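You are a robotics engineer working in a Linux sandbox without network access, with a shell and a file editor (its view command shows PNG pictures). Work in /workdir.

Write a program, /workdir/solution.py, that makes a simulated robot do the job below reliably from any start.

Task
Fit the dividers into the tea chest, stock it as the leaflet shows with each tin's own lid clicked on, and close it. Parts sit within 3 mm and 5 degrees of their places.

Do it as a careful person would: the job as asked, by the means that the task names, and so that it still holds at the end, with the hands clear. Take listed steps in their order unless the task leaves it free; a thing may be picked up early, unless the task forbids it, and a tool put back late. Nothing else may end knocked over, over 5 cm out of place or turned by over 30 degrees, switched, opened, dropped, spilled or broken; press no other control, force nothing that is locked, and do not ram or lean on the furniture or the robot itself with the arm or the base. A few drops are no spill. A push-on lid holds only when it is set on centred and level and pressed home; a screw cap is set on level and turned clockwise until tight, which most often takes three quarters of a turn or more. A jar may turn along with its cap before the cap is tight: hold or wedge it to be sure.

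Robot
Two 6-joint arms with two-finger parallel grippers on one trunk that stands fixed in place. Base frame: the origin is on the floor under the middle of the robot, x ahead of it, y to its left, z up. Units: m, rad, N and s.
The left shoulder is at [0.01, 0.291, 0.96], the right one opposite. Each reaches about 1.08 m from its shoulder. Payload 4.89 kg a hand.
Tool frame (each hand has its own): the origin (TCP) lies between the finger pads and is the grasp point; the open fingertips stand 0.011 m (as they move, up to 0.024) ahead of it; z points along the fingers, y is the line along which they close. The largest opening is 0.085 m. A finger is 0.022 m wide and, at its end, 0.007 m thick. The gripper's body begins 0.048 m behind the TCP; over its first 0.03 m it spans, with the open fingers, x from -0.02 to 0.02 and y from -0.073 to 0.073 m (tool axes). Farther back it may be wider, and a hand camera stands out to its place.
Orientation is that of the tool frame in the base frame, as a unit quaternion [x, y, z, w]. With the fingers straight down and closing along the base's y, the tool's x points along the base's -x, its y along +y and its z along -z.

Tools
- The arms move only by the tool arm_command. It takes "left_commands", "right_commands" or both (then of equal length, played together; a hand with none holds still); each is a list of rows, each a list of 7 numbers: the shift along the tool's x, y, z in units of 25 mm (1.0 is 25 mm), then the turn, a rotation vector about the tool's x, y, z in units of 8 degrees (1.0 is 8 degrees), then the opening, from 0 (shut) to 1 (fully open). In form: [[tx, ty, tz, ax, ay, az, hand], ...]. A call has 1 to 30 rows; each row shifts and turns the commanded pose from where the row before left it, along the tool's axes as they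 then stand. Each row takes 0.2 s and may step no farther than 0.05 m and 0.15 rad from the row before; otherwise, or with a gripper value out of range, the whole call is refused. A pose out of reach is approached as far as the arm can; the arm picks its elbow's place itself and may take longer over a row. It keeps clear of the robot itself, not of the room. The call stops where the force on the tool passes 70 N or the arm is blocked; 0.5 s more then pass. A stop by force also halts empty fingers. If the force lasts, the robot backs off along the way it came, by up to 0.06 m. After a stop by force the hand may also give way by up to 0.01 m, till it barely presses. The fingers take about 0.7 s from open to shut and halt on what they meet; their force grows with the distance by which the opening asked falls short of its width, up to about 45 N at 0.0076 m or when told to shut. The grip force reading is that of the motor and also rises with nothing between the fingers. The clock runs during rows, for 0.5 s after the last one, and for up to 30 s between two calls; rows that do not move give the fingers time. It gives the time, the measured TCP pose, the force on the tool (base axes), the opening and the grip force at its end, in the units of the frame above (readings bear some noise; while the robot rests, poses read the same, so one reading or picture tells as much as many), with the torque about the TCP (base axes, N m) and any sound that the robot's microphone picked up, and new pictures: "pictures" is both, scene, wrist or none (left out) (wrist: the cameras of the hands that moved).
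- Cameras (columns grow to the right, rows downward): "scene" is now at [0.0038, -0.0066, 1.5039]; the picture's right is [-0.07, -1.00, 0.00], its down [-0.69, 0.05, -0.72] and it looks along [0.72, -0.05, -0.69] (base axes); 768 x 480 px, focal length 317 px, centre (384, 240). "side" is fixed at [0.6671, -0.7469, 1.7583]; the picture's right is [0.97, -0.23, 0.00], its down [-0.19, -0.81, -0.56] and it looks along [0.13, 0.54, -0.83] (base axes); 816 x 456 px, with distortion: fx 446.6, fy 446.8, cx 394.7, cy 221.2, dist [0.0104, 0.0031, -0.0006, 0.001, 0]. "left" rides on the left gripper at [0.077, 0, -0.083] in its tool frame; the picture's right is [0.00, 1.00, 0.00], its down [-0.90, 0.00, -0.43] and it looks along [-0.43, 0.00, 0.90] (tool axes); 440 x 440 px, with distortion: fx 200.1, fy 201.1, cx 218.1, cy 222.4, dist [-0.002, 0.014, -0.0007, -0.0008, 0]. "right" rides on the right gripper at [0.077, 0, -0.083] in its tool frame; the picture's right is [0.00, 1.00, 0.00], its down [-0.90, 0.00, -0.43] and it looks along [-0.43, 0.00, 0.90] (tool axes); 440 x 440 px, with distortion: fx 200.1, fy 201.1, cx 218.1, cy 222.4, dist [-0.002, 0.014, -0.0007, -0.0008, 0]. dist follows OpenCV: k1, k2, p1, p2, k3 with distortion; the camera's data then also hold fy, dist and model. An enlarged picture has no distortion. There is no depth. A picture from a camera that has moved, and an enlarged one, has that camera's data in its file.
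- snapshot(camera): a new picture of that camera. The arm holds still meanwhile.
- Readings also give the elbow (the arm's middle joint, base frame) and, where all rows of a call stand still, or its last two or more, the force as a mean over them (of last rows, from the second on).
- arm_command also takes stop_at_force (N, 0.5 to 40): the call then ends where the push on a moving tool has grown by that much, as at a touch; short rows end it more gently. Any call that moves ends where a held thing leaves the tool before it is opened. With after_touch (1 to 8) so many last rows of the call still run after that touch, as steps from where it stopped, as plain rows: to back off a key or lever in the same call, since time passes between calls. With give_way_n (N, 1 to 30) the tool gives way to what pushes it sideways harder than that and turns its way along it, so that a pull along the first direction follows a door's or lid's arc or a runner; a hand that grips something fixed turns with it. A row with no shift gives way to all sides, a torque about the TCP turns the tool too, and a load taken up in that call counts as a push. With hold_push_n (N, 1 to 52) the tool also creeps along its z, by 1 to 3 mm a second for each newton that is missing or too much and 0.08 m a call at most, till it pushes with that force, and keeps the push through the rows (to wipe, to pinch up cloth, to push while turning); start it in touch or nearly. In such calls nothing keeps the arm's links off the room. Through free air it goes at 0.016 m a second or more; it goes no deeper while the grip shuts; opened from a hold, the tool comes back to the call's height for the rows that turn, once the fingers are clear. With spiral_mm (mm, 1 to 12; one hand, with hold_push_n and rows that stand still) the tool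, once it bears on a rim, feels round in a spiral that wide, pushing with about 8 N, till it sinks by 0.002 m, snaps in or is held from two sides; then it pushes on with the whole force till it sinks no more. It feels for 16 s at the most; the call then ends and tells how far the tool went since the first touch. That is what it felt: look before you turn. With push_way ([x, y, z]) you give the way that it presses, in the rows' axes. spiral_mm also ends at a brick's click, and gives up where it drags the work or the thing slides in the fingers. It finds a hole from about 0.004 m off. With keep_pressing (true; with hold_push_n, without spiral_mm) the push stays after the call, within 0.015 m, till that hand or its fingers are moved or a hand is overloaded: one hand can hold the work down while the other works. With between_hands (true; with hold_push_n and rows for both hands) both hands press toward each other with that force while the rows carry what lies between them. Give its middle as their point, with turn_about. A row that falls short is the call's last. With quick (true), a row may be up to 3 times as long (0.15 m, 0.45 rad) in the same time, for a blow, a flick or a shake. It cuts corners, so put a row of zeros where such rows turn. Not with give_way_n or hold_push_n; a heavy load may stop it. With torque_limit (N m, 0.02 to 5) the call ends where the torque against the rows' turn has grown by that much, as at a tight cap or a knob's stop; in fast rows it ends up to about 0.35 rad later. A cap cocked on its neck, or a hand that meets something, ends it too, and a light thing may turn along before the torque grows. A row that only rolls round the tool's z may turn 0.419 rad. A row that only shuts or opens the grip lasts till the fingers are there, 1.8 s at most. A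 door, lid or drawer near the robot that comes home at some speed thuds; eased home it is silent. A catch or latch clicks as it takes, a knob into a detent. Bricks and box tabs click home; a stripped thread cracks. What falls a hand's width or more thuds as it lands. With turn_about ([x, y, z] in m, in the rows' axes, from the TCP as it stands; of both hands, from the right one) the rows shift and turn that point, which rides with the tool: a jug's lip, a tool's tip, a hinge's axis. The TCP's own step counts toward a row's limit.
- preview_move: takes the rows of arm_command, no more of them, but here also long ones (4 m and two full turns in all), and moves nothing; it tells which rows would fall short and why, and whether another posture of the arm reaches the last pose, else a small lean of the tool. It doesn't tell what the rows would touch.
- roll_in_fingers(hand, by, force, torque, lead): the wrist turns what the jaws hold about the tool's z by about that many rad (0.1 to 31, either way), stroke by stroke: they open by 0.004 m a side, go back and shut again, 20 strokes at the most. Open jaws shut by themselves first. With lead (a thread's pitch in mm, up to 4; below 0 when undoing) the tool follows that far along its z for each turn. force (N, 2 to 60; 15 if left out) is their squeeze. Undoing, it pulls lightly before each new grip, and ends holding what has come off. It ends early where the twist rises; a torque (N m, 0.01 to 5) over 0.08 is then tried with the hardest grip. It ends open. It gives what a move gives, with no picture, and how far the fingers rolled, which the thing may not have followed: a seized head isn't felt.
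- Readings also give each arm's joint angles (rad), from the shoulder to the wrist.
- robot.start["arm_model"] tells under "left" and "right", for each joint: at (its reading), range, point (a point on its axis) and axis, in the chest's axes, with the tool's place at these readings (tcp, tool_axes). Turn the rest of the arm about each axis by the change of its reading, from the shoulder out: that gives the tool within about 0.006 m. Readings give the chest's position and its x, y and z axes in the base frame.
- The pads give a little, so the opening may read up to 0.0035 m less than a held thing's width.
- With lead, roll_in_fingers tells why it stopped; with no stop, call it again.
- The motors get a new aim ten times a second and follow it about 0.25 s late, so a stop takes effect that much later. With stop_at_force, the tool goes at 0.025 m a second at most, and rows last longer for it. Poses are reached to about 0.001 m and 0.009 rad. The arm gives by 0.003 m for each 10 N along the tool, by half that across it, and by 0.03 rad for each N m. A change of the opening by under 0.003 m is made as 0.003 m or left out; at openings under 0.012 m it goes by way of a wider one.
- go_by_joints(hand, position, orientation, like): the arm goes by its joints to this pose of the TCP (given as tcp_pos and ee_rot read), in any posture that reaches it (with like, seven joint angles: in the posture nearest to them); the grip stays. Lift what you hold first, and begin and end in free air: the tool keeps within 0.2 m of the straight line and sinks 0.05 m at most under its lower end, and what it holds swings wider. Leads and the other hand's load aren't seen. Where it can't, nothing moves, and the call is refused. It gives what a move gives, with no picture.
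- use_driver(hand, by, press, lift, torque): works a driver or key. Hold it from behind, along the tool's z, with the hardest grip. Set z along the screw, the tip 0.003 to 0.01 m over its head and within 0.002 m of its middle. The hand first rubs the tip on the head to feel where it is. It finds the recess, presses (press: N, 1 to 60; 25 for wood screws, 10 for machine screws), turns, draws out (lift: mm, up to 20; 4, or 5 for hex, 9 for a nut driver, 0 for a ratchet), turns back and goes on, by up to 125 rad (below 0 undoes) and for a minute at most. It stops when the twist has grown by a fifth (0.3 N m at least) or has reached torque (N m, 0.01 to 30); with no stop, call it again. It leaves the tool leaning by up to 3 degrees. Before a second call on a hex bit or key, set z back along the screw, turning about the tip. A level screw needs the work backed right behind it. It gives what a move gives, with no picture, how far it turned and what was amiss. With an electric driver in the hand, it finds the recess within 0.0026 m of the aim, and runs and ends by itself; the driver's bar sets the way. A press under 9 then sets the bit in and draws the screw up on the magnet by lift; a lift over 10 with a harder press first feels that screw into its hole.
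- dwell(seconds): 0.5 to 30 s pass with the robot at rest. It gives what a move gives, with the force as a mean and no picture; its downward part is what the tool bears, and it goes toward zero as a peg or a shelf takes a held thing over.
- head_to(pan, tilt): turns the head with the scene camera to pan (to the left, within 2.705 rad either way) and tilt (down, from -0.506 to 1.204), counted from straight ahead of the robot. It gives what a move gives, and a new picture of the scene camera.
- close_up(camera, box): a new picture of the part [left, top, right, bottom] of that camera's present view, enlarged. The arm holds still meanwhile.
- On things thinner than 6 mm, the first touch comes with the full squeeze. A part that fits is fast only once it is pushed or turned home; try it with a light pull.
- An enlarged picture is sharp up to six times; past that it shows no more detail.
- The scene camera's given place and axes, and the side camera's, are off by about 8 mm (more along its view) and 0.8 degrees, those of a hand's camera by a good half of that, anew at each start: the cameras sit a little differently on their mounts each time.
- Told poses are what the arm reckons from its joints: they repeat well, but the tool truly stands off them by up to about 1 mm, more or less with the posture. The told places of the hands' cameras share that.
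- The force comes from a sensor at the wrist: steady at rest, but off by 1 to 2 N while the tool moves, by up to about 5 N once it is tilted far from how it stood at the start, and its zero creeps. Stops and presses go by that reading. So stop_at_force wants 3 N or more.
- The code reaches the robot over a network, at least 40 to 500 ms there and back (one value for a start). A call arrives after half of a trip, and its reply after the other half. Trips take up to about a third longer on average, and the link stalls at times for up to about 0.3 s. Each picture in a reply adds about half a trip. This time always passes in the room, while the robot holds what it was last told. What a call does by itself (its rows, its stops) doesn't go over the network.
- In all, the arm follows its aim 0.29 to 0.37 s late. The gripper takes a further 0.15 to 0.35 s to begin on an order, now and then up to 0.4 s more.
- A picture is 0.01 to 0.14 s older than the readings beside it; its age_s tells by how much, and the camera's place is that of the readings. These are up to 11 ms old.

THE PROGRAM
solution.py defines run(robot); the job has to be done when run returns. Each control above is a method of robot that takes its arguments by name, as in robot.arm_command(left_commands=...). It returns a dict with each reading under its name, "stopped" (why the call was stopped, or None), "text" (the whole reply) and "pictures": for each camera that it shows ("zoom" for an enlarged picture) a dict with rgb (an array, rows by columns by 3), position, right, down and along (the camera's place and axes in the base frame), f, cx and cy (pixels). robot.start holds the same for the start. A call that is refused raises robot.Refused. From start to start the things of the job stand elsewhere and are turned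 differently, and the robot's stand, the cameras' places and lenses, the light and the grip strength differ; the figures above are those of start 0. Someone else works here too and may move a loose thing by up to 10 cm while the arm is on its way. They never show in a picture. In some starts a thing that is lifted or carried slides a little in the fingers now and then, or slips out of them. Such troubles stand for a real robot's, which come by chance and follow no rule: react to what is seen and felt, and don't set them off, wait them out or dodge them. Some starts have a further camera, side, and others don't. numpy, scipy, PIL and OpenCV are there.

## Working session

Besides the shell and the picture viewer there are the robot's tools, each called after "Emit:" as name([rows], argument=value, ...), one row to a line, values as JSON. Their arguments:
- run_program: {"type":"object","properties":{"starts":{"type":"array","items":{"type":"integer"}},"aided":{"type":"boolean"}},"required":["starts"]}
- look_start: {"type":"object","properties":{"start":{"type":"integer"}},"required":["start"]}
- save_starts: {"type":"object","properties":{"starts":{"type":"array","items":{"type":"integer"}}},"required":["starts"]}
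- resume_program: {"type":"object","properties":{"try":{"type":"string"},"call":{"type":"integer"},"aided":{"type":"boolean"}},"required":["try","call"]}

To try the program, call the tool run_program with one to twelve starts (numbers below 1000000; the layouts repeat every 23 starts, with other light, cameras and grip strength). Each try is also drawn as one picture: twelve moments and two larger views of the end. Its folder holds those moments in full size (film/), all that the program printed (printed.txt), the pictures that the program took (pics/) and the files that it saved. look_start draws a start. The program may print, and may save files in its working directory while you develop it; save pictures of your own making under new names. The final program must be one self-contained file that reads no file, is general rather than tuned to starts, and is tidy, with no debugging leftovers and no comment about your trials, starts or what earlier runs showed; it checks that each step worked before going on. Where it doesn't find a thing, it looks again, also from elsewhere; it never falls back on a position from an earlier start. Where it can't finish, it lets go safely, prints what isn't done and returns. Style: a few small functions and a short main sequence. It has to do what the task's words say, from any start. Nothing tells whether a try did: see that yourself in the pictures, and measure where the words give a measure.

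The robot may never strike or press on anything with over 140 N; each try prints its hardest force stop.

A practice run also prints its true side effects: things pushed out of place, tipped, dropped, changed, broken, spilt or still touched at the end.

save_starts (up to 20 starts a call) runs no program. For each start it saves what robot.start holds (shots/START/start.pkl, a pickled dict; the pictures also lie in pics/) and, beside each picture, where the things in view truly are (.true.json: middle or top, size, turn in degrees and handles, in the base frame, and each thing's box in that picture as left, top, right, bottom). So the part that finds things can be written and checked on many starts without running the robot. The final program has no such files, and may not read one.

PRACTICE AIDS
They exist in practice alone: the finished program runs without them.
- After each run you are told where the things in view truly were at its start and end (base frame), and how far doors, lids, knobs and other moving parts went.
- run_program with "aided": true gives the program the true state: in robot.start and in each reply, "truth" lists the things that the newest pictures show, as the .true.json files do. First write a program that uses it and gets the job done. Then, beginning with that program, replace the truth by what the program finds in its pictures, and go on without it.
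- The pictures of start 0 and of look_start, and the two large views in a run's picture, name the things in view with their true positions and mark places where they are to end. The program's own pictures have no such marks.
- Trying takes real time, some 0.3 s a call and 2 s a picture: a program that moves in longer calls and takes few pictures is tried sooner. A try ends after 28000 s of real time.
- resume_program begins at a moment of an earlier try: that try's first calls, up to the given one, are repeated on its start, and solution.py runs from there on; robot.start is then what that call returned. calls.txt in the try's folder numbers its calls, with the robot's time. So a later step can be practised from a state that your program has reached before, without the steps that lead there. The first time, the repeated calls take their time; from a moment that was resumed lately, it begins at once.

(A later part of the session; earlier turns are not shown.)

```bash
cd /workdir && cat src/p5_bench.py
```

```text
# ---------------------------------------------------------------- the bench

WORK_AREA = grid((560, 1150), (-640, 700), (0, 80))
LID_MARKS = [(-21, 3), (-5, -1), (11, -5), (27, -9)]                    # on the leaflet, step 5
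CARTON_MARKS = [(107, -8), (123.5, -12), (140, -16), (156, -20)]        # step 6


class Bench:
    """The arms, the cameras and what is known of the things on the table."""

    def __init__(self, robot):
        self.robot, self.head, self.arms = robot, Eye(robot, 'scene'), [Arm(robot, 'left'), Arm(robot, 'right')]
        self.chest, self.leaflet = Thing('tea chest', CHEST, 'wood'), Thing('leaflet', LEAFLET, 'paper')
        self.cover, self.rack = Thing('tea chest lid', COVER, 'wood'), Thing('rack', Shape([RACK_BASE]), 'wood')
        self.dividers = [Thing('long divider', LONG, 'tan', host=self.rack)]
        self.dividers += [Thing(f'short divider {n}', SHORT, 'tan', host=self.rack) for n in (1, 2, 3)]
        self.cartons = {c: Thing(f'{c} tea bag carton', CARTON, c) for c in CARTON_COLOURS}
        self.tins = {c: Thing(f'{c} tea tin', TIN, c) for c in TIN_COLOURS}
        self.lids = {c: Thing(f'{c} tin lid', LID, c) for c in TIN_COLOURS}
        self.things = [self.chest, self.leaflet, self.cover, self.rack, *self.dividers,
                       *self.cartons.values(), *self.tins.values(), *self.lids.values()]
        self.table, self.room, self.giver = None, Thing('room', None), Thing('giving hand', None)

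    @property
    def snaps(self):
        return sum(arm.snaps for arm in self.arms)

    def known(self, *but):
        return [t for t in self.things + [self.room, self.giver] if t.pose is not None and t not in but]

    def put(self, thing, T):
        """Notes the thing's new pose; what sits in it goes along."""
        for rider in self.known():
            if rider.host is thing:
                rider.pose = T @ inv(thing.pose) @ rider.pose
        thing.pose = T

    def on_table(self, points, margin=0):
        return ((points[..., :2] > self.table[0] + margin) & (points[..., :2] < self.table[1] - margin)).all(-1)

    def look(self, eye, points):
        view = eye.look(points, [arm.hand for arm in self.arms if eye.arm in (None, arm)])
        if eye.table is None:
            bare = grid(np.arange(640, 1000, 8), np.arange(-400, 500, 8), [0])
            bare = bare[view.inside(view.project(bare)) & ~view.hidden(bare, self.known(), 12)]
            eye.table = commonest(pick(view.rgb, view.project(bare)))
        return view

    def look_at(self, eye, thing, margin=12):
        return self.look(eye, around(thing, margin))

    def park(self, but=None):
        for arm in self.arms:
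            if arm is not but and not arm.load and gap(arm.pose, arm.home)[0] > 20:
                arm.travel(arm.home, self.known())

    def nearer(self, place):
        return min(self.arms, key=lambda arm: length((place - arm.base)[:2]))

    def find_table(self):
        self.head.picture = self.robot.head_to(pan=0.04, tilt=0.62)['pictures']['scene']
        view = self.look(self.head, WORK_AREA)
        _, labels, stats, centres = cv2.connectedComponentsWithStats(cv2.erode(np.uint8(view.share('table') > 0.6), np.ones((5, 5))))
        areas = stats[:, cv2.CC_STAT_AREA] * (np.arange(len(stats)) > 0) * (view.onto(centres, 0)[:, 0] > 650)
        top = view.onto(np.argwhere(areas[labels] > 0.06 * areas.max())[:, ::-1], 0)
        (near, right, _), far = top.min(0), top[:, 0].max()
        self.room.shape, self.room.pose = room_shape(near, right, far), np.eye(4)
        self.table = np.array([(near - 25, right - 25), (far - 90, WORK_AREA[:, 1].max())])

    def find(self, thing, views, near=None):
        """The best sighting of the thing on the table, at its known pose or elsewhere; None where there is none."""
        others, ways = [t for t in self.known(thing) if t.host is not thing], freedom(thing.shape)
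        blocked, false = Ground([t for t in others if t.host is None], 4), []

        def allowed(points):
            close = True if near is None else length((points - near)[..., :2]) < 160
            fresh = np.all([length((points - place)[..., :2]) > 40 for place in false], 0)
            return self.on_table(points) & close & fresh & (blocked.at(points) == 0)

        found = [] if thing.pose is None else [sighting(thing, thing.pose, views, self.known(thing), ways)]
        for attempt in range(3):
            if any(s.sure if attempt == 2 else s.clear for s in found):
                break
            if (T := search(thing, views, others, allowed, thing.shape.rests[0])) is not None:
                found += [sighting(thing, T, views, others, ways, reach) for reach in (4, 4 + thing.shape.radius / 6)]
                false += [T[:3, 3]] * attempt
        found = [s for s in found if s.fill > 0.1 and s.edges > 0.3 and self.on_table(s.pose[:3, 3])]
        return max(found, key=lambda s: s.worth, default=None)

    def find_freely(self, thing, views):
        """The best sighting of the thing, however it lies, also in a cell of the chest; None where there is no sure one."""
        others = self.known(thing)
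        starts = [search_freely(thing, views, others, self.on_table, rest) for rest in thing.shape.rests]
        starts += [self.chest.pose @ t.seat for t in self.things if t.shape is thing.shape and t.seat is not None]
        found = [sighting(thing, T, views, others, freedom(thing.shape, *ANY_WAY), reach)
                 for T in starts if T is not None for reach in (3, 7)]
        best = max((s for s in found if s.sure), key=lambda s: s.worth, default=None)
        flat = best and sighting(thing, thing.shape.lying(best.pose), views, others, freedom(thing.shape))
        return flat if flat and flat.sure and flat.worth > best.worth - 0.15 else best

    def find_rack(self, views):
        """Finds the rack by the dividers that stand in it."""
        members = [(d, slot) for d, slot in zip(self.dividers, RACK_SLOTS) if d.host is self.rack]
        whole = Thing('rack', rack_shape([(d.shape.parts[0], slot) for d, slot in members]), 'tan' if members else 'wood', self.rack.pose)
        for thing in [self.rack] + [d for d, _ in members]:
            thing.pose = None
        seen = self.find(whole, views)
        self.rack.pose = seen.pose if seen else whole.pose
        for divider, slot in members if self.rack.pose is not None else []:
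            divider.pose = self.rack.pose @ pose(slot)

    def survey(self, but=None):
        """Looks over the table with the head's camera and notes what has moved."""
        self.park()
        views = [self.look(self.head, WORK_AREA)]
        for thing in self.things:
            if thing is self.rack:
                self.find_rack(views)
            elif thing.host is None and thing is not but and (seen := self.find(thing, views)):
                if thing.pose is None or length(seen.pose[:3, 3] - thing.at) > 7:
                    self.put(thing, nearest_twin(thing, seen.pose))

    def check(self, eye, thing):
        """Looks at a thing that should be about where it was, and notes its exact pose; gives the view."""
        if thing.host is self.rack:
            view = self.look(eye, np.concatenate([t.corners for t in self.known() if t.host is self.rack]) + 15 * Z)
            self.find_rack([view])
        else:
            view = self.look_at(eye, thing, 20)
        seen = sighting(thing, thing.pose, [view], self.known(thing), freedom(thing.shape), 6)
        if thing.host is None and not seen.clear:
            found = self.find(thing, [self.look_at(e, thing, 130) for e in (eye, self.head)], near=thing.at)
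            if found and (not seen.sure or shift(thing.shape, seen.pose, nearest_twin(thing, found.pose)) > 8):
                seen = found
        if not seen.sure:
            raise Trouble(f'the {thing.name} is not where it was')
        self.put(thing, nearest_twin(thing, seen.pose))
        return view

    def tour(self, place, leans, distance):
        """Brings the nearer hand's camera over the place, leaning sideways by each of these shares; yields it there."""
        arm = self.nearer(place)
        self.park(but=arm)
        outward = unit((place - arm.base) * (1, 1, 0))
        for lean in leans:
            sight = unit(lean * np.cross(Z, outward) + 0.15 * outward - Z)
            arm.travel(arm.viewpoint(place, distance, self.known(), lambda T: 12 * length(
                unit(place - (T @ arm.eye.mount)[:, :3, 3]) - sight) + gap(arm.pose, T)[1] / 100), self.known())
            yield arm.eye

    def views_around(self, place, leans, reach):
        """Views of the table around a place; none where the hand cannot get there."""
        points = place + grid((-reach, reach), (-reach, reach), [0])
        try:
            return [self.look(eye, points) for eye in self.tour(place, leans, 150 + reach)]
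        except NoRoom:
            return []

    def inspect(self, things):
        """Looks from two sides at things in the chest and notes how they lie; gives those that are clearly seen."""
        wide, close, found = [], [], []
        for eye in self.tour((self.chest.at + np.mean([t.at for t in things], 0)) / 2, (-0.35, 0.35), 230):
            wide.append(self.check(eye, self.chest))
            close.append(self.look(eye, np.concatenate([around(t, 10) for t in things])))
        chest, _ = refine(self.chest, self.chest.pose, wide, self.known(self.chest), freedom(CHEST, *ANY_WAY), 2)
        for thing in things:
            seen = sighting(thing, thing.pose, close, self.known(thing), freedom(thing.shape, *ANY_WAY), 5)
            if seen.sure:
                thing.pose = self.chest.pose @ inv(chest) @ seen.pose
                found.append(thing)
        return found

    def hints(self, thing):
        """Places where the thing's colour shows: in the head's view, then in the hands' all over the table."""
        self.park()
        for place in [None, *grid((720, 950), (-380, -120, 140, 400), [0])]:
            views = [self.look(self.head, WORK_AREA)] if place is None else self.views_around(place, [0], 200)
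            T = search(thing, views, self.known(thing), self.on_table, thing.shape.rests[0])
            if T is not None and colour_fit(thing, views, self.known(thing))(T)[0] > 0:
                yield T[:3, 3]

    def seek(self, thing, place=None):
        """Finds a thing from close by, at the place or wherever else it lies."""
        thing.pose, thing.host, reach = None, None, 80 + thing.shape.radius
        for place in chain([] if place is None else [place], self.hints(thing)):
            for _ in range(2):
                views = self.views_around(np.r_[place[:2], 30], (-0.45, 0, 0.45), reach)
                if not (seen := views and self.find_freely(thing, views)):
                    break
                moved, place = length((seen.pose[:3, 3] - place)[:2]), seen.pose[:3, 3]
                if moved < 70:
                    break
            if seen:
                thing.pose = seen.pose
                if thing.shape.marks:
                    votes = mark_votes(thing, views, self.known(thing))
                    thing.pose = thing.pose @ thing.shape.flips[0] if votes[1] > votes[0] else thing.pose
                thing.host = self.chest if BOX.holds(carried(inv(self.chest.pose), place[None]) * (1, 1, 0), 0)[0] else None
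                return
        raise Trouble(f'the {thing.name} is nowhere to be seen')

    def sight_chest(self, view):
        """The chest's pose as this view alone has it, with all its six freedoms."""
        others = self.known(self.chest)
        T = search(self.chest, [view], others, lambda p: length((p - self.chest.at)[..., :2]) < 130, CHEST.rests[0])
        starts = [self.chest.pose] + ([] if T is None else 2 * [nearest_twin(self.chest, T)])
        T, _ = max((refine(self.chest, T, [view], [], freedom(CHEST, (1, 1, 1), (0.1, 0.1, 0.4)), 20) for T in starts),
                   key=lambda fit: fit[1])
        T, _ = refine(self.chest, T, [view], [], freedom(CHEST, *ANY_WAY), 3)
        return refine(self.chest, T, [view], [], 3 * freedom(CHEST, *ANY_WAY), 0)

    def view_chest(self, arm, distance, liking):
        arm.travel(arm.viewpoint(self.chest.at, distance, self.known(), liking), self.known())
        return self.look_at(arm.eye, self.chest, 25)

    def calibrate(self):
        """Finds how the cameras really sit by looking at the chest from several sides; gives those views."""
        for _ in range(3):
            views = [self.look_at(self.head, self.chest, 40)]
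            for arm in self.arms:
                views += [self.view_chest(arm, distance, lambda T: 4 * abs(arm.posture(T)[1] - roll))
                          for roll, distance in zip(np.linspace(-2.2, 2.2, 6), (300, 190) * 3)]
                self.park()
            fits = [(view, *self.sight_chest(view)) for view in views]
            fits = [(view, T) for view, T, edges in fits if edges > 0.5]
            enough = all(sum(view.eye is eye for view, _ in fits) >= n for eye, n in
                         [(self.head, 1)] + [(arm.eye, 4) for arm in self.arms])
            if enough and (T := solve_mounts(self.chest.pose, fits)) is not None:
                self.chest.pose = T
                return views
            self.survey()
        raise Trouble('the views of the chest do not agree')

    def find_front(self, views):
        """Turns the chest's frame so that its label is on the -y side."""
        for side in (1, -1, 1, -1, None):
            front, back = mark_votes(self.chest, views, self.known(self.chest))
            if abs(front - back) > 0.3:
                self.chest.pose = self.chest.pose @ spin(Z, 180 * (back > front))
                return
            if side:
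                arm = self.arms[0]
                views.append(self.view_chest(arm, 270, lambda T: 8 * abs(
                    unit((T @ arm.eye.mount)[:, :3, 3] - self.chest.at) @ self.chest.pose[:3, 1] - 0.7 * side)))
        raise Trouble("the chest's label does not show")

    def read_leaflet(self):
        """The colours of the tins and of the cartons, from left to right as the leaflet has them."""
        spots = grid(np.arange(-4, 5, 2), np.arange(-2, 5, 2))
        sheet = np.array([[(x + dx, y + dy, 0) for dx, dy in spots] for x, y in LID_MARKS + CARTON_MARKS])
        self.park()
        for eye in chain([self.head], self.tour((self.leaflet.pose @ SLANT)[:3, 3], (0, 0.3, -0.3), 380)):
            view = self.look_at(eye, self.leaflet)
            self.leaflet.pose = sighting(self.leaflet, self.leaflet.pose, [view], self.known(self.leaflet), freedom(LEAFLET), 10).pose
            pixels = view.project(carried(self.leaflet.pose @ SLANT, sheet))
            rows = [read_row(view, pixels[:4], TIN_COLOURS), read_row(view, pixels[4:], CARTON_COLOURS)]
            if all(rows):
                return rows
        raise Trouble('the leaflet cannot be read')


def read_row(view, marks, colours):
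    """The colours in the order in which the marks show them; None where that is not clear."""
    shares = np.array([pick(view.share(c), marks).mean(1) for c in colours]).T
    places, order = linear_sum_assignment(-shares)
    return [colours[i] for i in order] if np.sort(shares[places, order])[1] > 0.25 else None


def around(thing, margin):
    return (thing.corners[:, None] + grid((-margin, margin), (-margin, margin), [0])).reshape(-1, 3)


def nearest_twin(thing, T):
    """Of the poses that look like T, the one nearest to the thing's known pose."""
    if thing.pose is None:
        return T
    twins = T @ thing.shape.twins
    return twins[length(turn_between(thing.pose, twins)).argmin()]
```

```bash
cd /workdir && cat src/p1_geometry.py src/p2_things.py
```

```text
"""Fits the dividers into the tea chest, stocks it as the leaflet shows and closes it.

Lengths are in mm, with z counted from the table top. Poses are 4 x 4 matrices.
"""
from dataclasses import dataclass, field
from functools import lru_cache
from itertools import chain

import cv2
import numpy as np
from scipy.ndimage import grey_dilation
from scipy.optimize import least_squares, linear_sum_assignment
from scipy.spatial.transform import Rotation

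TABLE_TOP = np.array([0.0, 0.0, 740.0])
X, Y, Z = np.eye(3)
DEG = np.pi / 180
RANDOM = np.random.default_rng(0)


class Trouble(Exception):
    """A step did not go as planned."""


class NoRoom(Trouble):
    """The hand cannot get there."""


# ---------------------------------------------------------------- geometry

def pose(at=(0, 0, 0), turn=(0, 0, 0)):
    """One pose or many, from places and rotation vectors."""
    at, turn = np.broadcast_arrays(np.asarray(at, float), np.asarray(turn, float))
    T = np.zeros(at.shape[:-1] + (4, 4))
    T[..., :3, :3] = Rotation.from_rotvec(turn.reshape(-1, 3).copy()).as_matrix().reshape(at.shape + (3,))
    T[..., :3, 3], T[..., 3, 3] = at, 1
    return T


def spin(axis, degrees):
    return pose(turn=np.multiply.outer(np.asarray(degrees) * DEG, axis))


def raised(T, height):
    return pose(np.multiply.outer(height, Z)) @ T


def nudged(T, twist):
    """Poses shifted, and turned about their own origins, in the table's axes."""
    moved = pose(turn=twist[..., 3:]) @ T
    moved[..., :3, 3] = T[..., :3, 3] + twist[..., :3]
    return moved


def carried(T, points):
    """The points as they lie at each of the poses."""
    return points @ np.swapaxes(T[..., :3, :3], -1, -2) + T[..., None, :3, 3]


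def turn_between(A, B):
    """The rotation vector from pose A to pose B, in A's axes."""
    return Rotation.from_matrix(np.swapaxes(A[..., :3, :3], -1, -2) @ B[..., :3, :3]).as_rotvec()


def gap(A, B):
    """The distance between two poses, and the angle in degrees."""
    return length((A - B)[..., :3, 3]), np.arccos(np.clip(((A * B)[..., :3, :3].sum((-1, -2)) - 1) / 2, -1, 1)) / DEG


def slope(v):
    """The angle of a direction from straight up, in degrees."""
    return np.arccos(np.clip(v[..., 2], -1, 1)) / DEG


def unit(v):
    return v / np.maximum(np.linalg.norm(v, axis=-1, keepdims=True), 1e-9)


def length(v):
    return np.linalg.norm(v, axis=-1)


def grid(*axes):
    return np.stack(np.meshgrid(*axes, indexing='ij'), -1).reshape(-1, len(axes))


def spread(low, high, step):
    """Even steps from low to high, both included."""
    return np.linspace(low, high, int(np.ceil(abs(high - low) / step)) + 1)


def shell(xs, ys, zs, step):
    """Points on the faces of a box."""
    points = grid(*(spread(*span, step) for span in (xs, ys, zs)))
    return points[((points == points.min(0)) | (points == points.max(0))).any(1)]


inv = np.linalg.inv
DOWN = spin(Y, 180)


# ---------------------------------------------------------------- the things

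class Part:
    """A box, or a cylinder about z, with points on its edges and faces. bevel cuts off a box's corners at -y."""

    def __init__(self, size, at=(0, 0, 0), round=False, turn=(0, 0, 0), bevel=0):
        self.half, self.round, self.pose = np.array(size) / 2, round, pose(at, turn)
        angles = np.arange(0, 360, 10) if round else np.arange(45, 360, 90)
        ring = spin(Z, angles)[:, :3, 0] * self.half * (1 if round else np.sqrt(2))
        if bevel:
            ring = ring[[0, 1, 2, 2, 3, 3]] + bevel * np.array([0 * X, 0 * X, Y, X, -X, Y])
        sides = np.roll(ring, -1, 0) - ring
        up = self.half[2] * Z
        corners = np.concatenate([ring + up, ring - up])
        normals = np.concatenate([unit(np.cross(sides, Z)), [Z, -Z]])
        lines = [(a + h, d) for a, d in zip(ring, sides) for h in (up, -up)]
        lines += [] if round else [(a - up, 2 * up) for a in ring]
        step = np.clip(max(size) / 40, 2.5, 6)
        edges = [(a + t * d, unit(d)) for a, d in lines for t in middles(length(d), min(step, np.inf if round else length(d) / 6))]
        self.corners, self.normals = carried(self.pose, corners), normals @ self.pose[:3, :3].T
        self.offsets = (self.corners @ self.normals.T).max(0)
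        self.edges = carried(self.pose, np.array([e[0] for e in edges]))
        self.tangents = np.array([e[1] for e in edges]) @ self.pose[:3, :3].T

    def faces(self, step):
        """Points spread over the faces, and their normals scaled by the area they stand for."""
        points, areas = [], []
        for axis in ((2,) if self.round else (0, 1, 2)):
            spans = [middles(2 * h, step) * 2 * h - h if i != axis else [-h, h] for i, h in enumerate(self.half)]
            face = grid(*spans)
            area = np.sign(face) * np.eye(3)[axis] * 8 * self.half.prod() / self.half[axis] / len(face)
            inside = length(face[:, :2]) < (self.half[0] if self.round else np.inf)
            points, areas = points + [face[inside]], areas + [area[inside]]
        if self.round:
            girth, height = 2 * np.pi * self.half[0], 2 * self.half[2]
            angle, z = grid(360 * middles(girth, step), height * (middles(height, step) - 0.5)).T
            out = spin(Z, angle)[:, :3, 0]
            points, areas = points + [out * self.half[0] + np.outer(z, Z)], areas + [out * girth * height / len(z)]
        return carried(self.pose, np.concatenate(points)), np.concatenate(areas) @ self.pose[:3, :3].T

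    def contours(self, eye):
        """Edge points and their tangents, with a cylinder's flanks as they show from the eye."""
        if not self.round:
            return self.edges, self.tangents
        x, y, _ = carried(inv(self.pose), eye[None])[0]
        flank = np.arccos(min(1, self.half[0] / np.hypot(x, y)))
        angle, z = grid(np.arctan2(y, x) + np.array([-flank, flank]), middles(2 * self.half[2], 3) * 2 - 1).T
        points = carried(self.pose, np.column_stack([np.cos(angle), np.sin(angle), z]) * self.half)
        return np.concatenate([self.edges, points]), np.concatenate([self.tangents, 0 * points + self.pose[:3, 2]])

    def holds(self, points, grow):
        return (points @ self.normals.T < self.offsets + grow).all(-1)

    def hides(self, eye, points, grow):
        """Which points lie in or behind this part as seen from the eye."""
        room, rate = self.offsets + grow - self.normals @ eye, (points - eye) @ self.normals.T
        crossing = room / np.where(abs(rate) < 1e-9, 1e-9, rate)
        return np.where(rate < 0, crossing, 0).max(1) < np.minimum(np.where(rate >= 0, crossing, 1).min(1), 1)


@dataclass
class Lines:
    """Points on edges that belong to no part, and the way they run."""
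    points: np.ndarray
    way: np.ndarray

    def contours(self, eye):
        return self.points, 0 * self.points + self.way


def middles(span, step):
    """The middles of the equal pieces of a span, as shares of it."""
    count = int(np.ceil(span / step - 1e-6))
    return (np.arange(count) + 0.5) / count


def ring(radius, z):
    return spin(Z, np.arange(0, 360, 15))[:, :3, 0] * radius + z * Z


@dataclass(eq=False)
class Jaws:
    """Two faces for the fingers to close on, across y once they are turned by one of the turns.

    xs and zs are the ranges that the pads can touch, places the xs to try and leans the fingers' angles from z.
    The grip is asked to close by squeeze.
    """
    width: float
    xs: tuple
    zs: tuple
    places: tuple
    turns: np.ndarray = field(default_factory=pose)
    leans: range = range(0, 360, 10)
    squeeze: float = 9


class Shape:
    """A kind of thing.

    parts are solid, hull is what has its colour and outline what shows edges. paint names the points of the hull
    that have another colour, and shows the parts that could be mistaken for a thing of another colour. twins are
    the turns that change nothing, rests the ways it can lie and flips the turns that only its marks tell apart:
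    points on a mark, points beside it and the way they face. It may be let go as high as drop over its place.
    """

    def __init__(self, parts, step=15, hull=None, outline=None, paint=None, shows=None, twins=(0, 180),
                 rests=(0,), flips=(), marks=None, jaws=(), drop=1):
        self.parts, self.outline, self.shows = parts, outline or parts, shows or {}
        self.flips, self.marks, self.jaws, self.drop = flips, marks, jaws, drop
        self.corners = np.concatenate([part.corners for part in parts])
        self.top = parts[0].corners[parts[0].corners[:, 2] > parts[0].corners[:, 2].max() - 0.1]
        self.twins, self.rests = spin(Z, twins), self.standing(spin(X, rests))
        self.radius = length(self.corners).max()
        self.skin, self.areas = map(np.concatenate, zip(*(part.faces(step) for part in hull or parts)))
        self.paint = paint(self.skin) if paint else np.full(len(self.skin), '')

    def standing(self, T):
        """The poses raised or lowered till the shape touches the table."""
        return raised(T, -carried(T, self.corners)[..., 2].min(-1))

    def lying(self, T):
        """The nearest pose in which the shape lies flat on the table."""
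        axis = T[:3, abs(T[2, :3]).argmax()]
        up = axis * np.sign(axis[2])
        return self.standing(nudged(T, np.r_[0, 0, 0, unit(np.cross(up, Z)) * slope(up) * DEG]))


def chest_shape():
    walls = [Part((250, 11, 74), s * 61.5 * Y) for s in (1, -1)] + [Part((11, 112, 74), s * 119.5 * X) for s in (1, -1)]
    label, on_label = Part((84, 4, 28), (0, -67, 2)), grid([-34, -28, 28, 34], [-67.5], [-6, -3, 7, 10])
    return Shape([Part((250, 134, 8), -33 * Z)] + walls, 15, [BOX], [BOX, Part((228, 112, 66), 4 * Z)],
                 lambda p: np.where((abs(p[:, :2]) < (114, 56)).all(1), 'stock', ''),
                 {'yellow': [label], 'tan': [label]}, flips=[spin(Z, 180)],
                 marks=(on_label, on_label + np.outer(np.sign(on_label[:, 0]), 20 * X), -Y))


def cover_shape():
    slab, knob = Part((250, 134, 10), -8 * Z), Part((24, 24, 12), 11 * Z, round=True)
    frame = [Part((250, 19, 10), (0, y, -8)) for y in (-57.5, 57.5)] + [Part((20, 96, 10), (x, 0, -8)) for x in (-115, 0, 115)]
    cleats = [Part((8, 110, 4), (x, 0, -15)) for x in (-109, 109)]
    return Shape([slab, knob] + cleats, 12, frame + [knob], [slab, knob], lambda p: np.where(p[:, 2] > 0, 'yellow', ''),
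                 {'white': [slab], 'yellow': [knob]}, jaws=[Jaws(24, (0, 0), (5, 17), [0], spin(Z, range(0, 180, 15)))])


def leaflet_shape():
    def board(y, height):
        return Part((420, height, 1), (SLANT @ pose(y * Y))[:3, 3], turn=60 * DEG * X)

    def paint(points):
        on_sheet = carried(inv(SLANT), points)[:, None, :2]
        dark = (abs(on_sheet - [(-133, 68), (0, -100), (133, -103)]) < [(36, 20), (42, 24), (58, 32)]).all(2).any(1)
        return np.where(dark, 'wood', '')

    parts = [board(y, 30) for y in range(-135, 136, 30)] + [Part((420, 180, 6), (0, 15, 3))]
    return Shape(parts, 18, [board(0, 300)], [board(0, 300)], paint, dict.fromkeys(('white', 'wood', 'tan'), parts), twins=[0])


def divider_shape(span, slots, slot_z, by_top, by_edges):
    on_slot = grid(slots, [-2], slot_z + np.array([-4, 0, 4]))
    plate = Part((span, 44, 4), turn=90 * DEG * X, bevel=3)
    mouths = Lines(grid(np.add.outer(slots, (-4.3, 4.3)).ravel(), spread(-1.2, 1.2, 0.5), [22 * np.sign(slot_z)]), Y)
    ends = Lines(grid((-span / 2, span / 2), spread(-1.5, 1.5, 0.25), [22]), Y)
    return Shape([plate], 8, outline=[plate, mouths, ends], rests=(0, 90), flips=[spin(X, 180)],
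                 marks=(on_slot, on_slot + 9 * X, -Y),
                 jaws=[Jaws(4, (-55, 55), (-22, 22), by_top),
                       Jaws(44, (0, span / 2 - 3), (-2, 2), by_edges, spin(X, [90, -90]), range(-30, 1, 10))])


def rack_shape(members):
    """The rack with the dividers that stand in it."""
    plates = [Part(2 * part.half, at, turn=90 * DEG * X, bevel=3) for part, at in members]
    return Shape([RACK_BASE] + plates, 10, plates or None, plates or None, twins=[0])


def room_shape(near, right, far):
    """What stands around a table with these edges: the cabinet at its right and the wall behind it."""
    parts = [Part((600, 200, 200), (far - 240, right - 190, 100)), Part((60, 1700, 600), (far + 40, 50, 300))]
    beside = Part((700, 300, 1), (far - 150, right - 160, 0))
    return Shape(parts, 200, shows={'wood': [Part((30, 1700, 40), (near - 20, 50, -20))], 'white': [parts[1], beside]})


BOX, RACK_BASE, SLANT = Part((250, 134, 74)), Part((90, 142, 20), 10 * Z), pose(136 * Z) @ spin(X, 60)
CHEST, COVER, LEAFLET = chest_shape(), cover_shape(), leaflet_shape()
LONG = divider_shape(234, [-58, 0, 58], 13, [-29, 0, 29], [40, 75, 100])
SHORT = divider_shape(118, [0], -13, [-29, 29], [29, 44])
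TIN_BODY = Part((46, 46, 55.8), round=True)
TIN = Shape([TIN_BODY], 6, outline=[TIN_BODY, Part((44, 44, 0.01), 27.9 * Z, round=True)],
            paint=lambda p: np.where(p[:, 2] > 27.8, 'tea', ''),
            twins=range(0, 360, 15), rests=(0, 90, 180), jaws=[Jaws(46, (0, 0), (-28, 28), (-7, -3.5, 0, 3.5, 7))], drop=18)
LID = Shape([Part((50.4, 50.4, 10.7), round=True)], 5, twins=range(0, 360, 15), rests=(0, 65), flips=[spin(X, 180)],
            marks=(ring(20, -5.3), ring(8, -5.3), -Z),
            jaws=[Jaws(51.5, (-2.5, 2.5), (-5.5, 4.5), range(-9, 10, 3), leans=range(0, 360, 5))], drop=20)
CARTON = Shape([Part((48.7, 48.7, 59.6))], 7, twins=range(0, 360, 90), rests=(0, 90), flips=[spin(X, 180)],
               marks=(ring(12.5, 29.8), ring(17, 29.8), Z),
               jaws=[Jaws(49, (-24, 24), (-30, 30), range(-12, 13, 4), squeeze=2.7)], drop=32)
RACK_SLOTS, CELLS = [(0, y, 28) for y in (51, 17, -17, -51)], (-87, -29, 29, 87)
TIN_COLOURS, CARTON_COLOURS = ('red', 'yellow', 'green', 'blue'), ('white', 'orange', 'teal', 'purple')


@dataclass(eq=False)
class Thing:
    """pose is None till it has been seen; host is what it sits in; seat is its place in the chest's frame."""
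    name: str
    shape: Shape
    colour: str = ''
    pose: np.ndarray = None
    host: 'Thing' = None
    seat: np.ndarray = None

    @property
    def at(self):
        return self.pose[:3, 3]

    @property
    def corners(self):
        return carried(self.pose, self.shape.corners)
```

```bash
cd /workdir && cat src/p3_vision.py
```

```text
# ---------------------------------------------------------------- seeing

# Colours against the table's, in logarithms: red - green, blue - green, brightness.
PALETTE = {'table': [(0, 0, 0), (0, 0, -0.4)],
           'white': [(-0.07, 0.13, 0.85), (-0.07, 0.14, 0.45), (-0.05, 0.09, 0.1)],
           'dark': [(-0.06, 0.12, -1.0), (0.03, 0.08, -1.3)],
           'wood': [(0.24, -0.11, -0.45), (0.24, -0.11, -0.9), (0.36, -0.32, -0.85), (0.37, -0.3, -1.4)],
           'tan': [(0.12, -0.2, 0.1), (0.13, -0.23, -0.25), (0.15, -0.26, -0.65)],
           'tea': [(0.11, 0.07, -0.75), (-0.17, -0.22, -0.65)],
           'red': [(1.05, -0.03, -0.85), (0.9, 0.12, -0.45), (0.55, 0.03, -0.55)],
           'yellow': [(0.12, -1.15, -0.25), (0.1, -0.75, -0.2)],
           'green': [(-0.62, -0.35, -0.65), (-0.37, -0.17, -0.3)],
           'blue': [(-0.5, 0.69, -0.55), (-0.25, 0.5, -0.5)],
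           'orange': [(0.54, -0.74, -0.4), (0.47, -0.48, -0.1), (0.32, -0.22, 0.15)],
           'teal': [(-0.85, 0.19, -0.4), (-0.48, 0.13, -0.45), (-0.27, 0.07, -0.55)],
           'purple': [(0.26, 0.74, -0.35), (0.15, 0.45, -0.35)]}
COLOURS = list(PALETTE)
ANY_WAY = (1, 1, 1), (1, 1, 1)


def camera_pose(picture):
    axes = np.array([picture[name] for name in ('right', 'down', 'along')]).T
    return pose(1000 * np.asarray(picture['position']) - TABLE_TOP, Rotation.from_matrix(axes).as_rotvec())


def colour_shares(shades):
    """How likely each colour of the palette is, for pixels given against the table's colour."""
    red, green, blue = np.moveaxis(np.log(shades + 0.1), -1, 0)
    a, b, light = red - green, blue - green, (red + green + blue) / 3 - 0.1
    likelihoods = []
    for samples in PALETTE.values():
        total = 0
        for a0, b0, light0 in samples:
            depth = np.hypot(a0, b0)
            c, s = np.float32((a0 / depth, b0 / depth) if depth else (1, 0))
            along, across = np.float32((0.03 + 0.15 * depth, 0.03 + 0.06 * depth))
            miss = ((c * a + s * b - float(depth)) / along) ** 2 + ((c * b - s * a) / across) ** 2
            total = total + (1 + (miss + ((light - light0) / 0.28) ** 2) / 8) ** -5.5 / (along * across)
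        likelihoods.append(total)
    return np.array(likelihoods) / np.sum(likelihoods, 0)


def commonest(pixels):
    """The colour around which most of the pixels lie."""
    red, green, blue = np.log(pixels + 5).T
    tones = np.column_stack([red - green, blue - green, (red + green + blue) / 12])
    peak = np.median(tones, 0)
    for width in (0.1, 0.06, 0.05, 0.05, 0.05):
        weights = np.exp(-0.5 * (length(tones - peak) / width) ** 2)
        peak = weights @ tones / weights.sum()
    return np.float32(weights @ pixels / weights.sum())


class View:
    """A picture with its camera, and the parts of the hand that may be in the way."""

    def __init__(self, picture, eye, blockers=()):
        self.eye, self.told, self.blockers = eye, camera_pose(picture), list(blockers)
        self.f, self.centre = picture['f'], np.array([picture['cx'], picture['cy']]) - 0.5
        self.rgb = np.asarray(picture['rgb'], np.float32)
        self.size = np.array(self.rgb.shape[1::-1])
        self.tones = cv2.GaussianBlur(self.rgb, (0, 0), 0.8)
        self.shares = None

    @property
    def pose(self):
        return self.told @ self.eye.error

    def project(self, points):
        q = (points - self.pose[:3, 3]) @ self.pose[:3, :3]
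        return self.f * q[..., :2] / np.maximum(q[..., 2:], 1) + self.centre

    def inside(self, pixels, border=0):
        return ((pixels >= border) & (pixels <= self.size - 1 - border)).all(-1)

    def onto(self, pixels, height):
        """Where the pixels' rays meet a level plane."""
        rays = np.column_stack([(pixels - self.centre) / self.f, np.ones(len(pixels))]) @ self.pose[:3, :3].T
        return self.pose[:3, 3] + rays * ((height - self.pose[2, 3]) / np.minimum(rays[:, 2], -1e-3))[:, None]

    def share(self, colour):
        if self.shares is None:
            self.shares = colour_shares(cv2.GaussianBlur(self.rgb, (0, 0), 1) / self.eye.table)
        return self.shares[COLOURS.index(colour)]

    def evidence(self, colour, others):
        """1 where the colour shows, -1 on the bare table, a little under 0 where something else does."""
        if colour == 'tea':
            return sum(map(self.share, ('tea', 'wood', 'tan', 'dark', 'green'))) - 0.3 - 0.7 * self.share('table')
        if colour == 'paper':
            return self.evidence('white', [])
        if colour == 'stock':
            return 0.3 + 0.7 * self.share('wood') - 1.3 * self.share('table')
        taken = np.zeros(self.rgb.shape[:2], np.uint8)
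        for thing in others:
            for part in thing.shape.parts if thing.colour == colour else thing.shape.shows.get(colour, []):
                pixels = np.clip(self.project(carried(thing.pose, part.corners)), -9999, 9999)
                cv2.fillConvexPoly(taken, cv2.convexHull(pixels.astype(np.int32)), 1)
        taken = cv2.dilate(taken, np.ones((5, 5)))
        return 1.3 * self.share(colour) * (1 - taken) - 0.3 - 0.7 * self.share('table')

    def hidden(self, points, things, grow):
        """Which points lie behind the things or the hand."""
        hidden = np.zeros(len(points), bool)
        for thing in list(things) + self.blockers:
            local = carried(inv(thing.pose), np.vstack([self.pose[:3, 3], points]))
            for part in thing.shape.parts:
                hidden |= part.hides(local[0], local[1:], grow)
        return hidden


class Eye:
    """A camera on the head or on a hand, with its mounting error and the table's colour as it sees it."""

    def __init__(self, robot, name, arm=None):
        self.robot, self.name, self.arm, self.picture = robot, name, arm, robot.start['pictures'][name]
        self.mount = inv(arm.pose) @ camera_pose(self.picture) if arm else None
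        self.error, self.table = np.eye(4), None
        self.trust, self.blur = (1, 0.6) if arm else (0.25, 1)

    def look(self, points, blockers=()):
        """A picture enlarged around the points."""
        camera = self.arm.pose @ self.mount if self.arm else camera_pose(self.picture)
        q = carried(inv(camera @ self.error), points)
        size = np.array(self.picture['rgb'].shape[1::-1])
        pixels = q[:, :2] / np.maximum(q[:, 2:], 10) * self.picture['f'] + (self.picture['cx'], self.picture['cy'])
        low, high = np.clip(pixels.min(0), 0, size), np.clip(pixels.max(0), 0, size)
        half = np.clip(((high - low) / size).max(), 1 / 6, 1) * size / 2
        middle = np.clip((low + high) / 2, half, size - half)
        reply = self.robot.close_up(camera=self.name, box=[round(v) for v in (*(middle - half), *(middle + half))])
        return View(reply['pictures']['zoom'], self, blockers)


def pick(image, pixels):
    """The image between its pixels; 0 outside it."""
    flat = pixels.reshape(-1, 2).astype(np.float32)
    maps = np.resize(flat, (len(flat) // 1000 + 1, 1000, 2))
    values = cv2.remap(image, maps, None, cv2.INTER_LINEAR).reshape(-1, *image.shape[2:])
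    return values[:len(flat)].reshape(pixels.shape[:-1] + image.shape[2:])


def freedom(shape, shifts=(1, 1, 0), turns=(0, 0, 1), axes=np.eye(4)):
    """The ways a thing may move, as a matrix that maps unit steps to shifts and turns of about 1 mm."""
    R, none = axes[:3, :3], np.zeros((3, 3))
    return np.block([[R * shifts, none], [none, R * turns / shape.radius]])


def shift(shape, A, B):
    """Roughly how far a thing's points move between two poses."""
    distance, angle = gap(A, B)
    return distance + 0.6 * shape.radius * angle * DEG


def colour_fit(thing, views, others, at=None):
    """A function that scores poses by the area of the right colour that they cover, and gives the area in view.

    With a pose at, what the other things would hide there is left out.
    """
    shape, layers = thing.shape, []
    for view in views:
        free = True if at is None else ~view.hidden(carried(at, shape.skin), others, 0)
        layers += [(view, free & (shape.paint == paint), view.evidence(paint or thing.colour, others if at is None else []))
                   for paint in np.unique(shape.paint) if (free & (shape.paint == paint)).any()]

    def score(T):
        total, seen = 0, 0
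        for view, chosen, evidence in layers:
            eye = (inv(T) @ view.pose)[..., None, :3, 3]
            areas = np.maximum((unit(eye - shape.skin[chosen]) * shape.areas[chosen]).sum(-1), 0)
            pixels = view.project(carried(T, shape.skin[chosen]))
            total, seen = total + (areas * pick(evidence, pixels)).sum(-1), seen + (areas * view.inside(pixels)).sum(-1)
        return total, seen
    return score


def climb(score, seeds, ways, stride, finest=0.5):
    """Improves the best seeds by random steps that shrink; gives the best pose and its score."""
    poses, scores = seeds, np.concatenate([score(some) for some in np.array_split(seeds, 1 + len(seeds) // 700)])
    for count, size in zip(np.geomspace(30, 3, 12).astype(int), np.geomspace(stride, finest, 12)):
        poses = poses[np.argsort(-scores)[:count]]
        twists = size * RANDOM.standard_normal((len(poses), 240 // len(poses), 6)) @ ways.T
        twists[:, 0] = 0
        tries = nudged(poses[:, None], twists)
        results = score(tries)
        poses, scores = tries[np.arange(len(poses)), results.argmax(1)], results.max(1)
    return poses[scores.argmax()], scores.max()


class Edges:
    """Points on a thing's edges at pose T, with the picture's contrast within reach (mm) across them."""

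    def __init__(self, view, thing, T, others, reach):
        eye = (inv(T) @ view.pose)[:3, 3]
        points, tangents = map(np.concatenate, zip(*(part.contours(eye) for part in thing.shape.outline)))
        world = carried(T, points)
        pixels = view.project(world)
        keep = view.inside(pixels, 6) & ~view.hidden(world, others, 1)
        keep &= ~np.any([part.hides(eye, points, -0.3) for part in thing.shape.parts], 0)
        self.view, self.points, self.pixels = view, points[keep], pixels[keep]
        self.scales = ((world[keep] - view.pose[:3, 3]) @ view.pose[:3, 2]) / view.f
        along = unit(view.project(carried(T, self.points + tangents[keep])) - self.pixels)
        self.normals = along[:, ::-1] * (1, -1)
        self.span = int(min(reach / self.scales.min(initial=9), 60)) + 4
        strips = self.pixels[:, None, None] + np.arange(-4, 5, 2)[:, None] * along[:, None, None] \
            + np.arange(-self.span, self.span + 1)[:, None, None] * self.normals[:, None, None]
        tones = pick(view.tones, strips).mean(2)
        contrast = length(np.diff(tones, axis=1)) / (25 + tones.mean((1, 2)))[:, None]
        before, peak, after = contrast[:, :-2], contrast[:, 1:-1], contrast[:, 2:]
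        apex = (after - before) / np.maximum(4 * peak - 2 * after - 2 * before, 1e-6)
        self.places = np.arange(1.5 - self.span, self.span - 1) + np.clip(apex, -0.5, 0.5)
        self.peaks = np.where((peak >= before) & (peak > after), peak ** 2 / (peak ** 2 + 0.06 ** 2), 0)
        blur = max(1, view.eye.blur / self.scales.min(initial=9))
        bell = -0.5 * (np.arange(-int(3 * blur), int(3 * blur) + 1) / blur) ** 2
        self.ridges = np.exp(grey_dilation(np.log(self.peaks + 1e-6), structure=bell[None])) if keep.any() else self.peaks

    def offsets(self, T):
        return ((self.view.project(carried(T, self.points)) - self.pixels) * self.normals).sum(-1)

    def score(self, T):
        column = np.clip(np.rint(self.offsets(T) + self.span - 1.5), 0, 2 * self.span - 3).astype(int)
        return self.ridges[np.arange(len(self.points)), column].sum(-1)

    def misses(self, T, spread):
        """How far (mm) each point is from the edge it fits best, and how well it does."""
        misses = (self.offsets(T)[:, None] - self.places) * self.scales[:, None]
        worth = self.peaks * np.exp(-0.5 * misses ** 2 / (spread ** 2 + 0.25 * self.scales[:, None] ** 2))
        best = np.arange(len(misses)), worth.argmax(1)
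        return misses[best], worth[best]

    def rates(self, T):
        """How the misses change with a twist of the thing."""
        C, world = self.view.pose, carried(T, self.points)
        q = (world - C[:3, 3]) @ C[:3, :3]
        g = np.column_stack([self.normals, -(self.normals * q[:, :2]).sum(1) / q[:, 2]]) @ C[:3, :3].T
        return np.hstack([g, np.cross(world - T[:3, 3], g)])


def adjust(T, edges, ways, stiffness):
    """Moves the pose till the edges agree best, against a spring that holds it where it was."""
    start, moved = T, np.zeros(6)
    for spread in (1.5, 1, 0.7, 0.5, 0.4, 0.4):
        normal, pull = (1 + stiffness) * np.eye(6), -stiffness * moved
        for e in edges:
            (misses, weights), rates = e.misses(T, spread), e.rates(T) @ ways
            weighted = rates.T * weights * e.view.eye.trust
            normal, pull = normal + weighted @ rates, pull - weighted @ misses
        moved += np.linalg.solve(normal, pull)
        T = nudged(start, ways @ moved)
    return T


def refine(thing, T, views, others, ways, reach=4, loyalty=0):
    """Fits the pose to the edges in the views; gives it and how well the edges then agree (0 to 1).

    The pose jumps only where that brings more than loyalty points onto edges.
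    """
    start = T

    def score(U):
        moved = shift(thing.shape, start, U)
        return sum(e.score(U) * e.view.eye.trust ** 0.5 for e in edges) - 0.1 * moved - loyalty * np.minimum(moved / 2.5, 1)

    if reach:
        edges = [Edges(view, thing, T, others, 2 * reach) for view in views]
        seeds = nudged(T, np.linspace(0, 0.6 * reach, 600)[:, None] * RANDOM.standard_normal((600, 6)) @ ways.T)
        T, _ = climb(score, seeds, ways, reach / 3, 0.15)
    edges = [Edges(view, thing, T, others, 3) for view in views]
    T = adjust(T, edges, ways, loyalty / 2)
    agreement = np.concatenate([e.misses(T, 0.5)[1] for e in edges])
    return T, agreement.sum() / max(len(agreement), 30)


def solve_mounts(T, sightings):
    """Notes the cameras' mounting errors from where each view saw the chest; gives its pose, or None where they disagree."""
    eyes = list({id(view.eye): view.eye for view, _ in sightings}.values())
    play = np.array([6, 6, 10, 0.01, 0.01, 0.01])
    points = grid(spread(-125, 125, 50), spread(-67, 67, 50), (-37, 37))
    seen = np.array([carried(inv(view.pose) @ U, points) for view, U in sightings])
    weights = np.array([view.inside(view.project(carried(U, points))) for view, U in sightings])[..., None]

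    def misses(x):
        chest = nudged(T, np.array([x[0], x[1], 0, 0, 0, x[2] / 100]))
        errors = [pose(e[:3], e[3:]) for e in x[3:].reshape(-1, 6) * play]
        q = np.array([carried(inv(view.told @ errors[eyes.index(view.eye)]) @ chest, points) for view, _ in sightings])
        return weights * (q * seen[..., 2:] / q[..., 2:] - seen), chest, errors

    x = least_squares(lambda x: np.r_[misses(x)[0].ravel(), 0.7 * x[3:]], np.zeros(3 + 6 * len(eyes))).x
    left, chest, errors = misses(x)
    if length(left).mean(1).max() > 2:
        return None
    for eye, error in zip(eyes, errors):
        eye.error = error
    return chest


def search(thing, views, others, allowed, rest):
    """The pose, lying as rest does, that fits the thing's colour best; None where the colour does not show."""
    fit, seeds = colour_fit(thing, views, others), []
    for view in views:
        pixels = np.argwhere(view.evidence(thing.colour, others) > 0.4)[:, ::-1]
        if len(pixels) > 10:
            places = view.onto(RANDOM.choice(pixels, 20000), (rest @ pose(thing.shape.skin.mean(0)))[2, 3]) * (1, 1, 0)
            seeds += list(places[allowed(places)][:int(25 * thing.shape.radius) // len(views)])
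    if not seeds:
        return None
    seeds = pose(seeds) @ spin(Z, RANDOM.uniform(0, 360, len(seeds))) @ rest
    return climb(lambda T: fit(T)[0] - 1e6 * ~allowed(T[..., :3, 3]), seeds, freedom(thing.shape), 4 + thing.shape.radius / 8)[0]


def search_freely(thing, views, others, allowed, rest):
    """Like search, for a thing that may lean or lie on others; it takes views from several sides."""
    shape, fit, points = thing.shape, colour_fit(thing, views, others), [np.zeros((0, 3))]
    evidence = [view.evidence(thing.colour, others) for view in views]
    for view, image in zip(views, evidence):
        if len(pixels := np.argwhere(image > 0.4)[:, ::-1]) > 10:
            points.append(view.onto(RANDOM.choice(pixels, 6000), RANDOM.uniform(0, 125, 6000)))
    points = np.concatenate(points)
    points = points[allowed(points)]
    if len(points) < 20:
        return None
    support = sum(pick(image, view.project(points)) for view, image in zip(views, evidence))
    points = RANDOM.choice(points[np.argsort(-support)[:len(points) // 6]], 3000)
    seeds = spin(Z, RANDOM.uniform(0, 360, 3000)) @ pose(turn=RANDOM.normal(0, (0.45, min(0.45, 20 / shape.radius), 0), (3000, 3))) @ rest
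    seeds = pose(points) @ seeds @ pose(-RANDOM.choice(shape.skin, 3000) * 0.8)

    def score(T):
        sunk = np.maximum(-carried(T, shape.corners)[..., 2].min(-1), 0)
        return fit(T)[0] - 100 * sunk
    ways = freedom(shape, *ANY_WAY)
    best = climb(score, seeds, ways, 3 + shape.radius / 12, 1)[0]
    return climb(score, nudged(best, RANDOM.normal(0, 3, (300, 6)) @ ways.T), ways, 2, 0.3)[0]


@dataclass
class Sighting:
    """A pose with the share of its outline that has the right colour, and the agreement of its edges."""
    pose: np.ndarray
    fill: float
    edges: float

    @property
    def worth(self):
        return self.fill + self.edges

    @property
    def sure(self):
        return self.fill > 0.1 and self.edges > 0.4 and self.worth > 0.8

    @property
    def clear(self):
        return self.fill > 0.35 and self.edges > 0.7


def sighting(thing, T, views, others, ways, reach=4, loyalty=0):
    T, edges = refine(thing, T, views, others, ways, reach, loyalty)
    score, area = colour_fit(thing, views, others, T)(T)
    return Sighting(T, score / max(area, 100), edges)


def mark_votes(thing, views, others):
    """For the thing's pose and its flips: whether the marks show where they then would be; 0 where out of sight."""
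    on, beside, facing = thing.shape.marks
    votes = np.zeros(1 + len(thing.shape.flips))
    for i, T in enumerate([thing.pose] + [thing.pose @ flip for flip in thing.shape.flips]):
        for view in views:
            spots = carried(T, np.stack([on, beside]))
            pixels, slant = view.project(spots), unit(view.pose[:3, 3] - spots[0]) @ T[:3, :3] @ facing
            seen = (slant > 0.1) & (view.inside(pixels, 2) & ~view.hidden(spots.reshape(-1, 3), others, 2).reshape(2, -1)).all(0)
            marked, plain = np.log(pick(view.tones, pixels) + 8)
            votes[i] += (seen * np.minimum(3 * slant, 1) * np.clip(length(marked - plain) / 0.22 - 1, -1, 1)).mean()
    return votes
```

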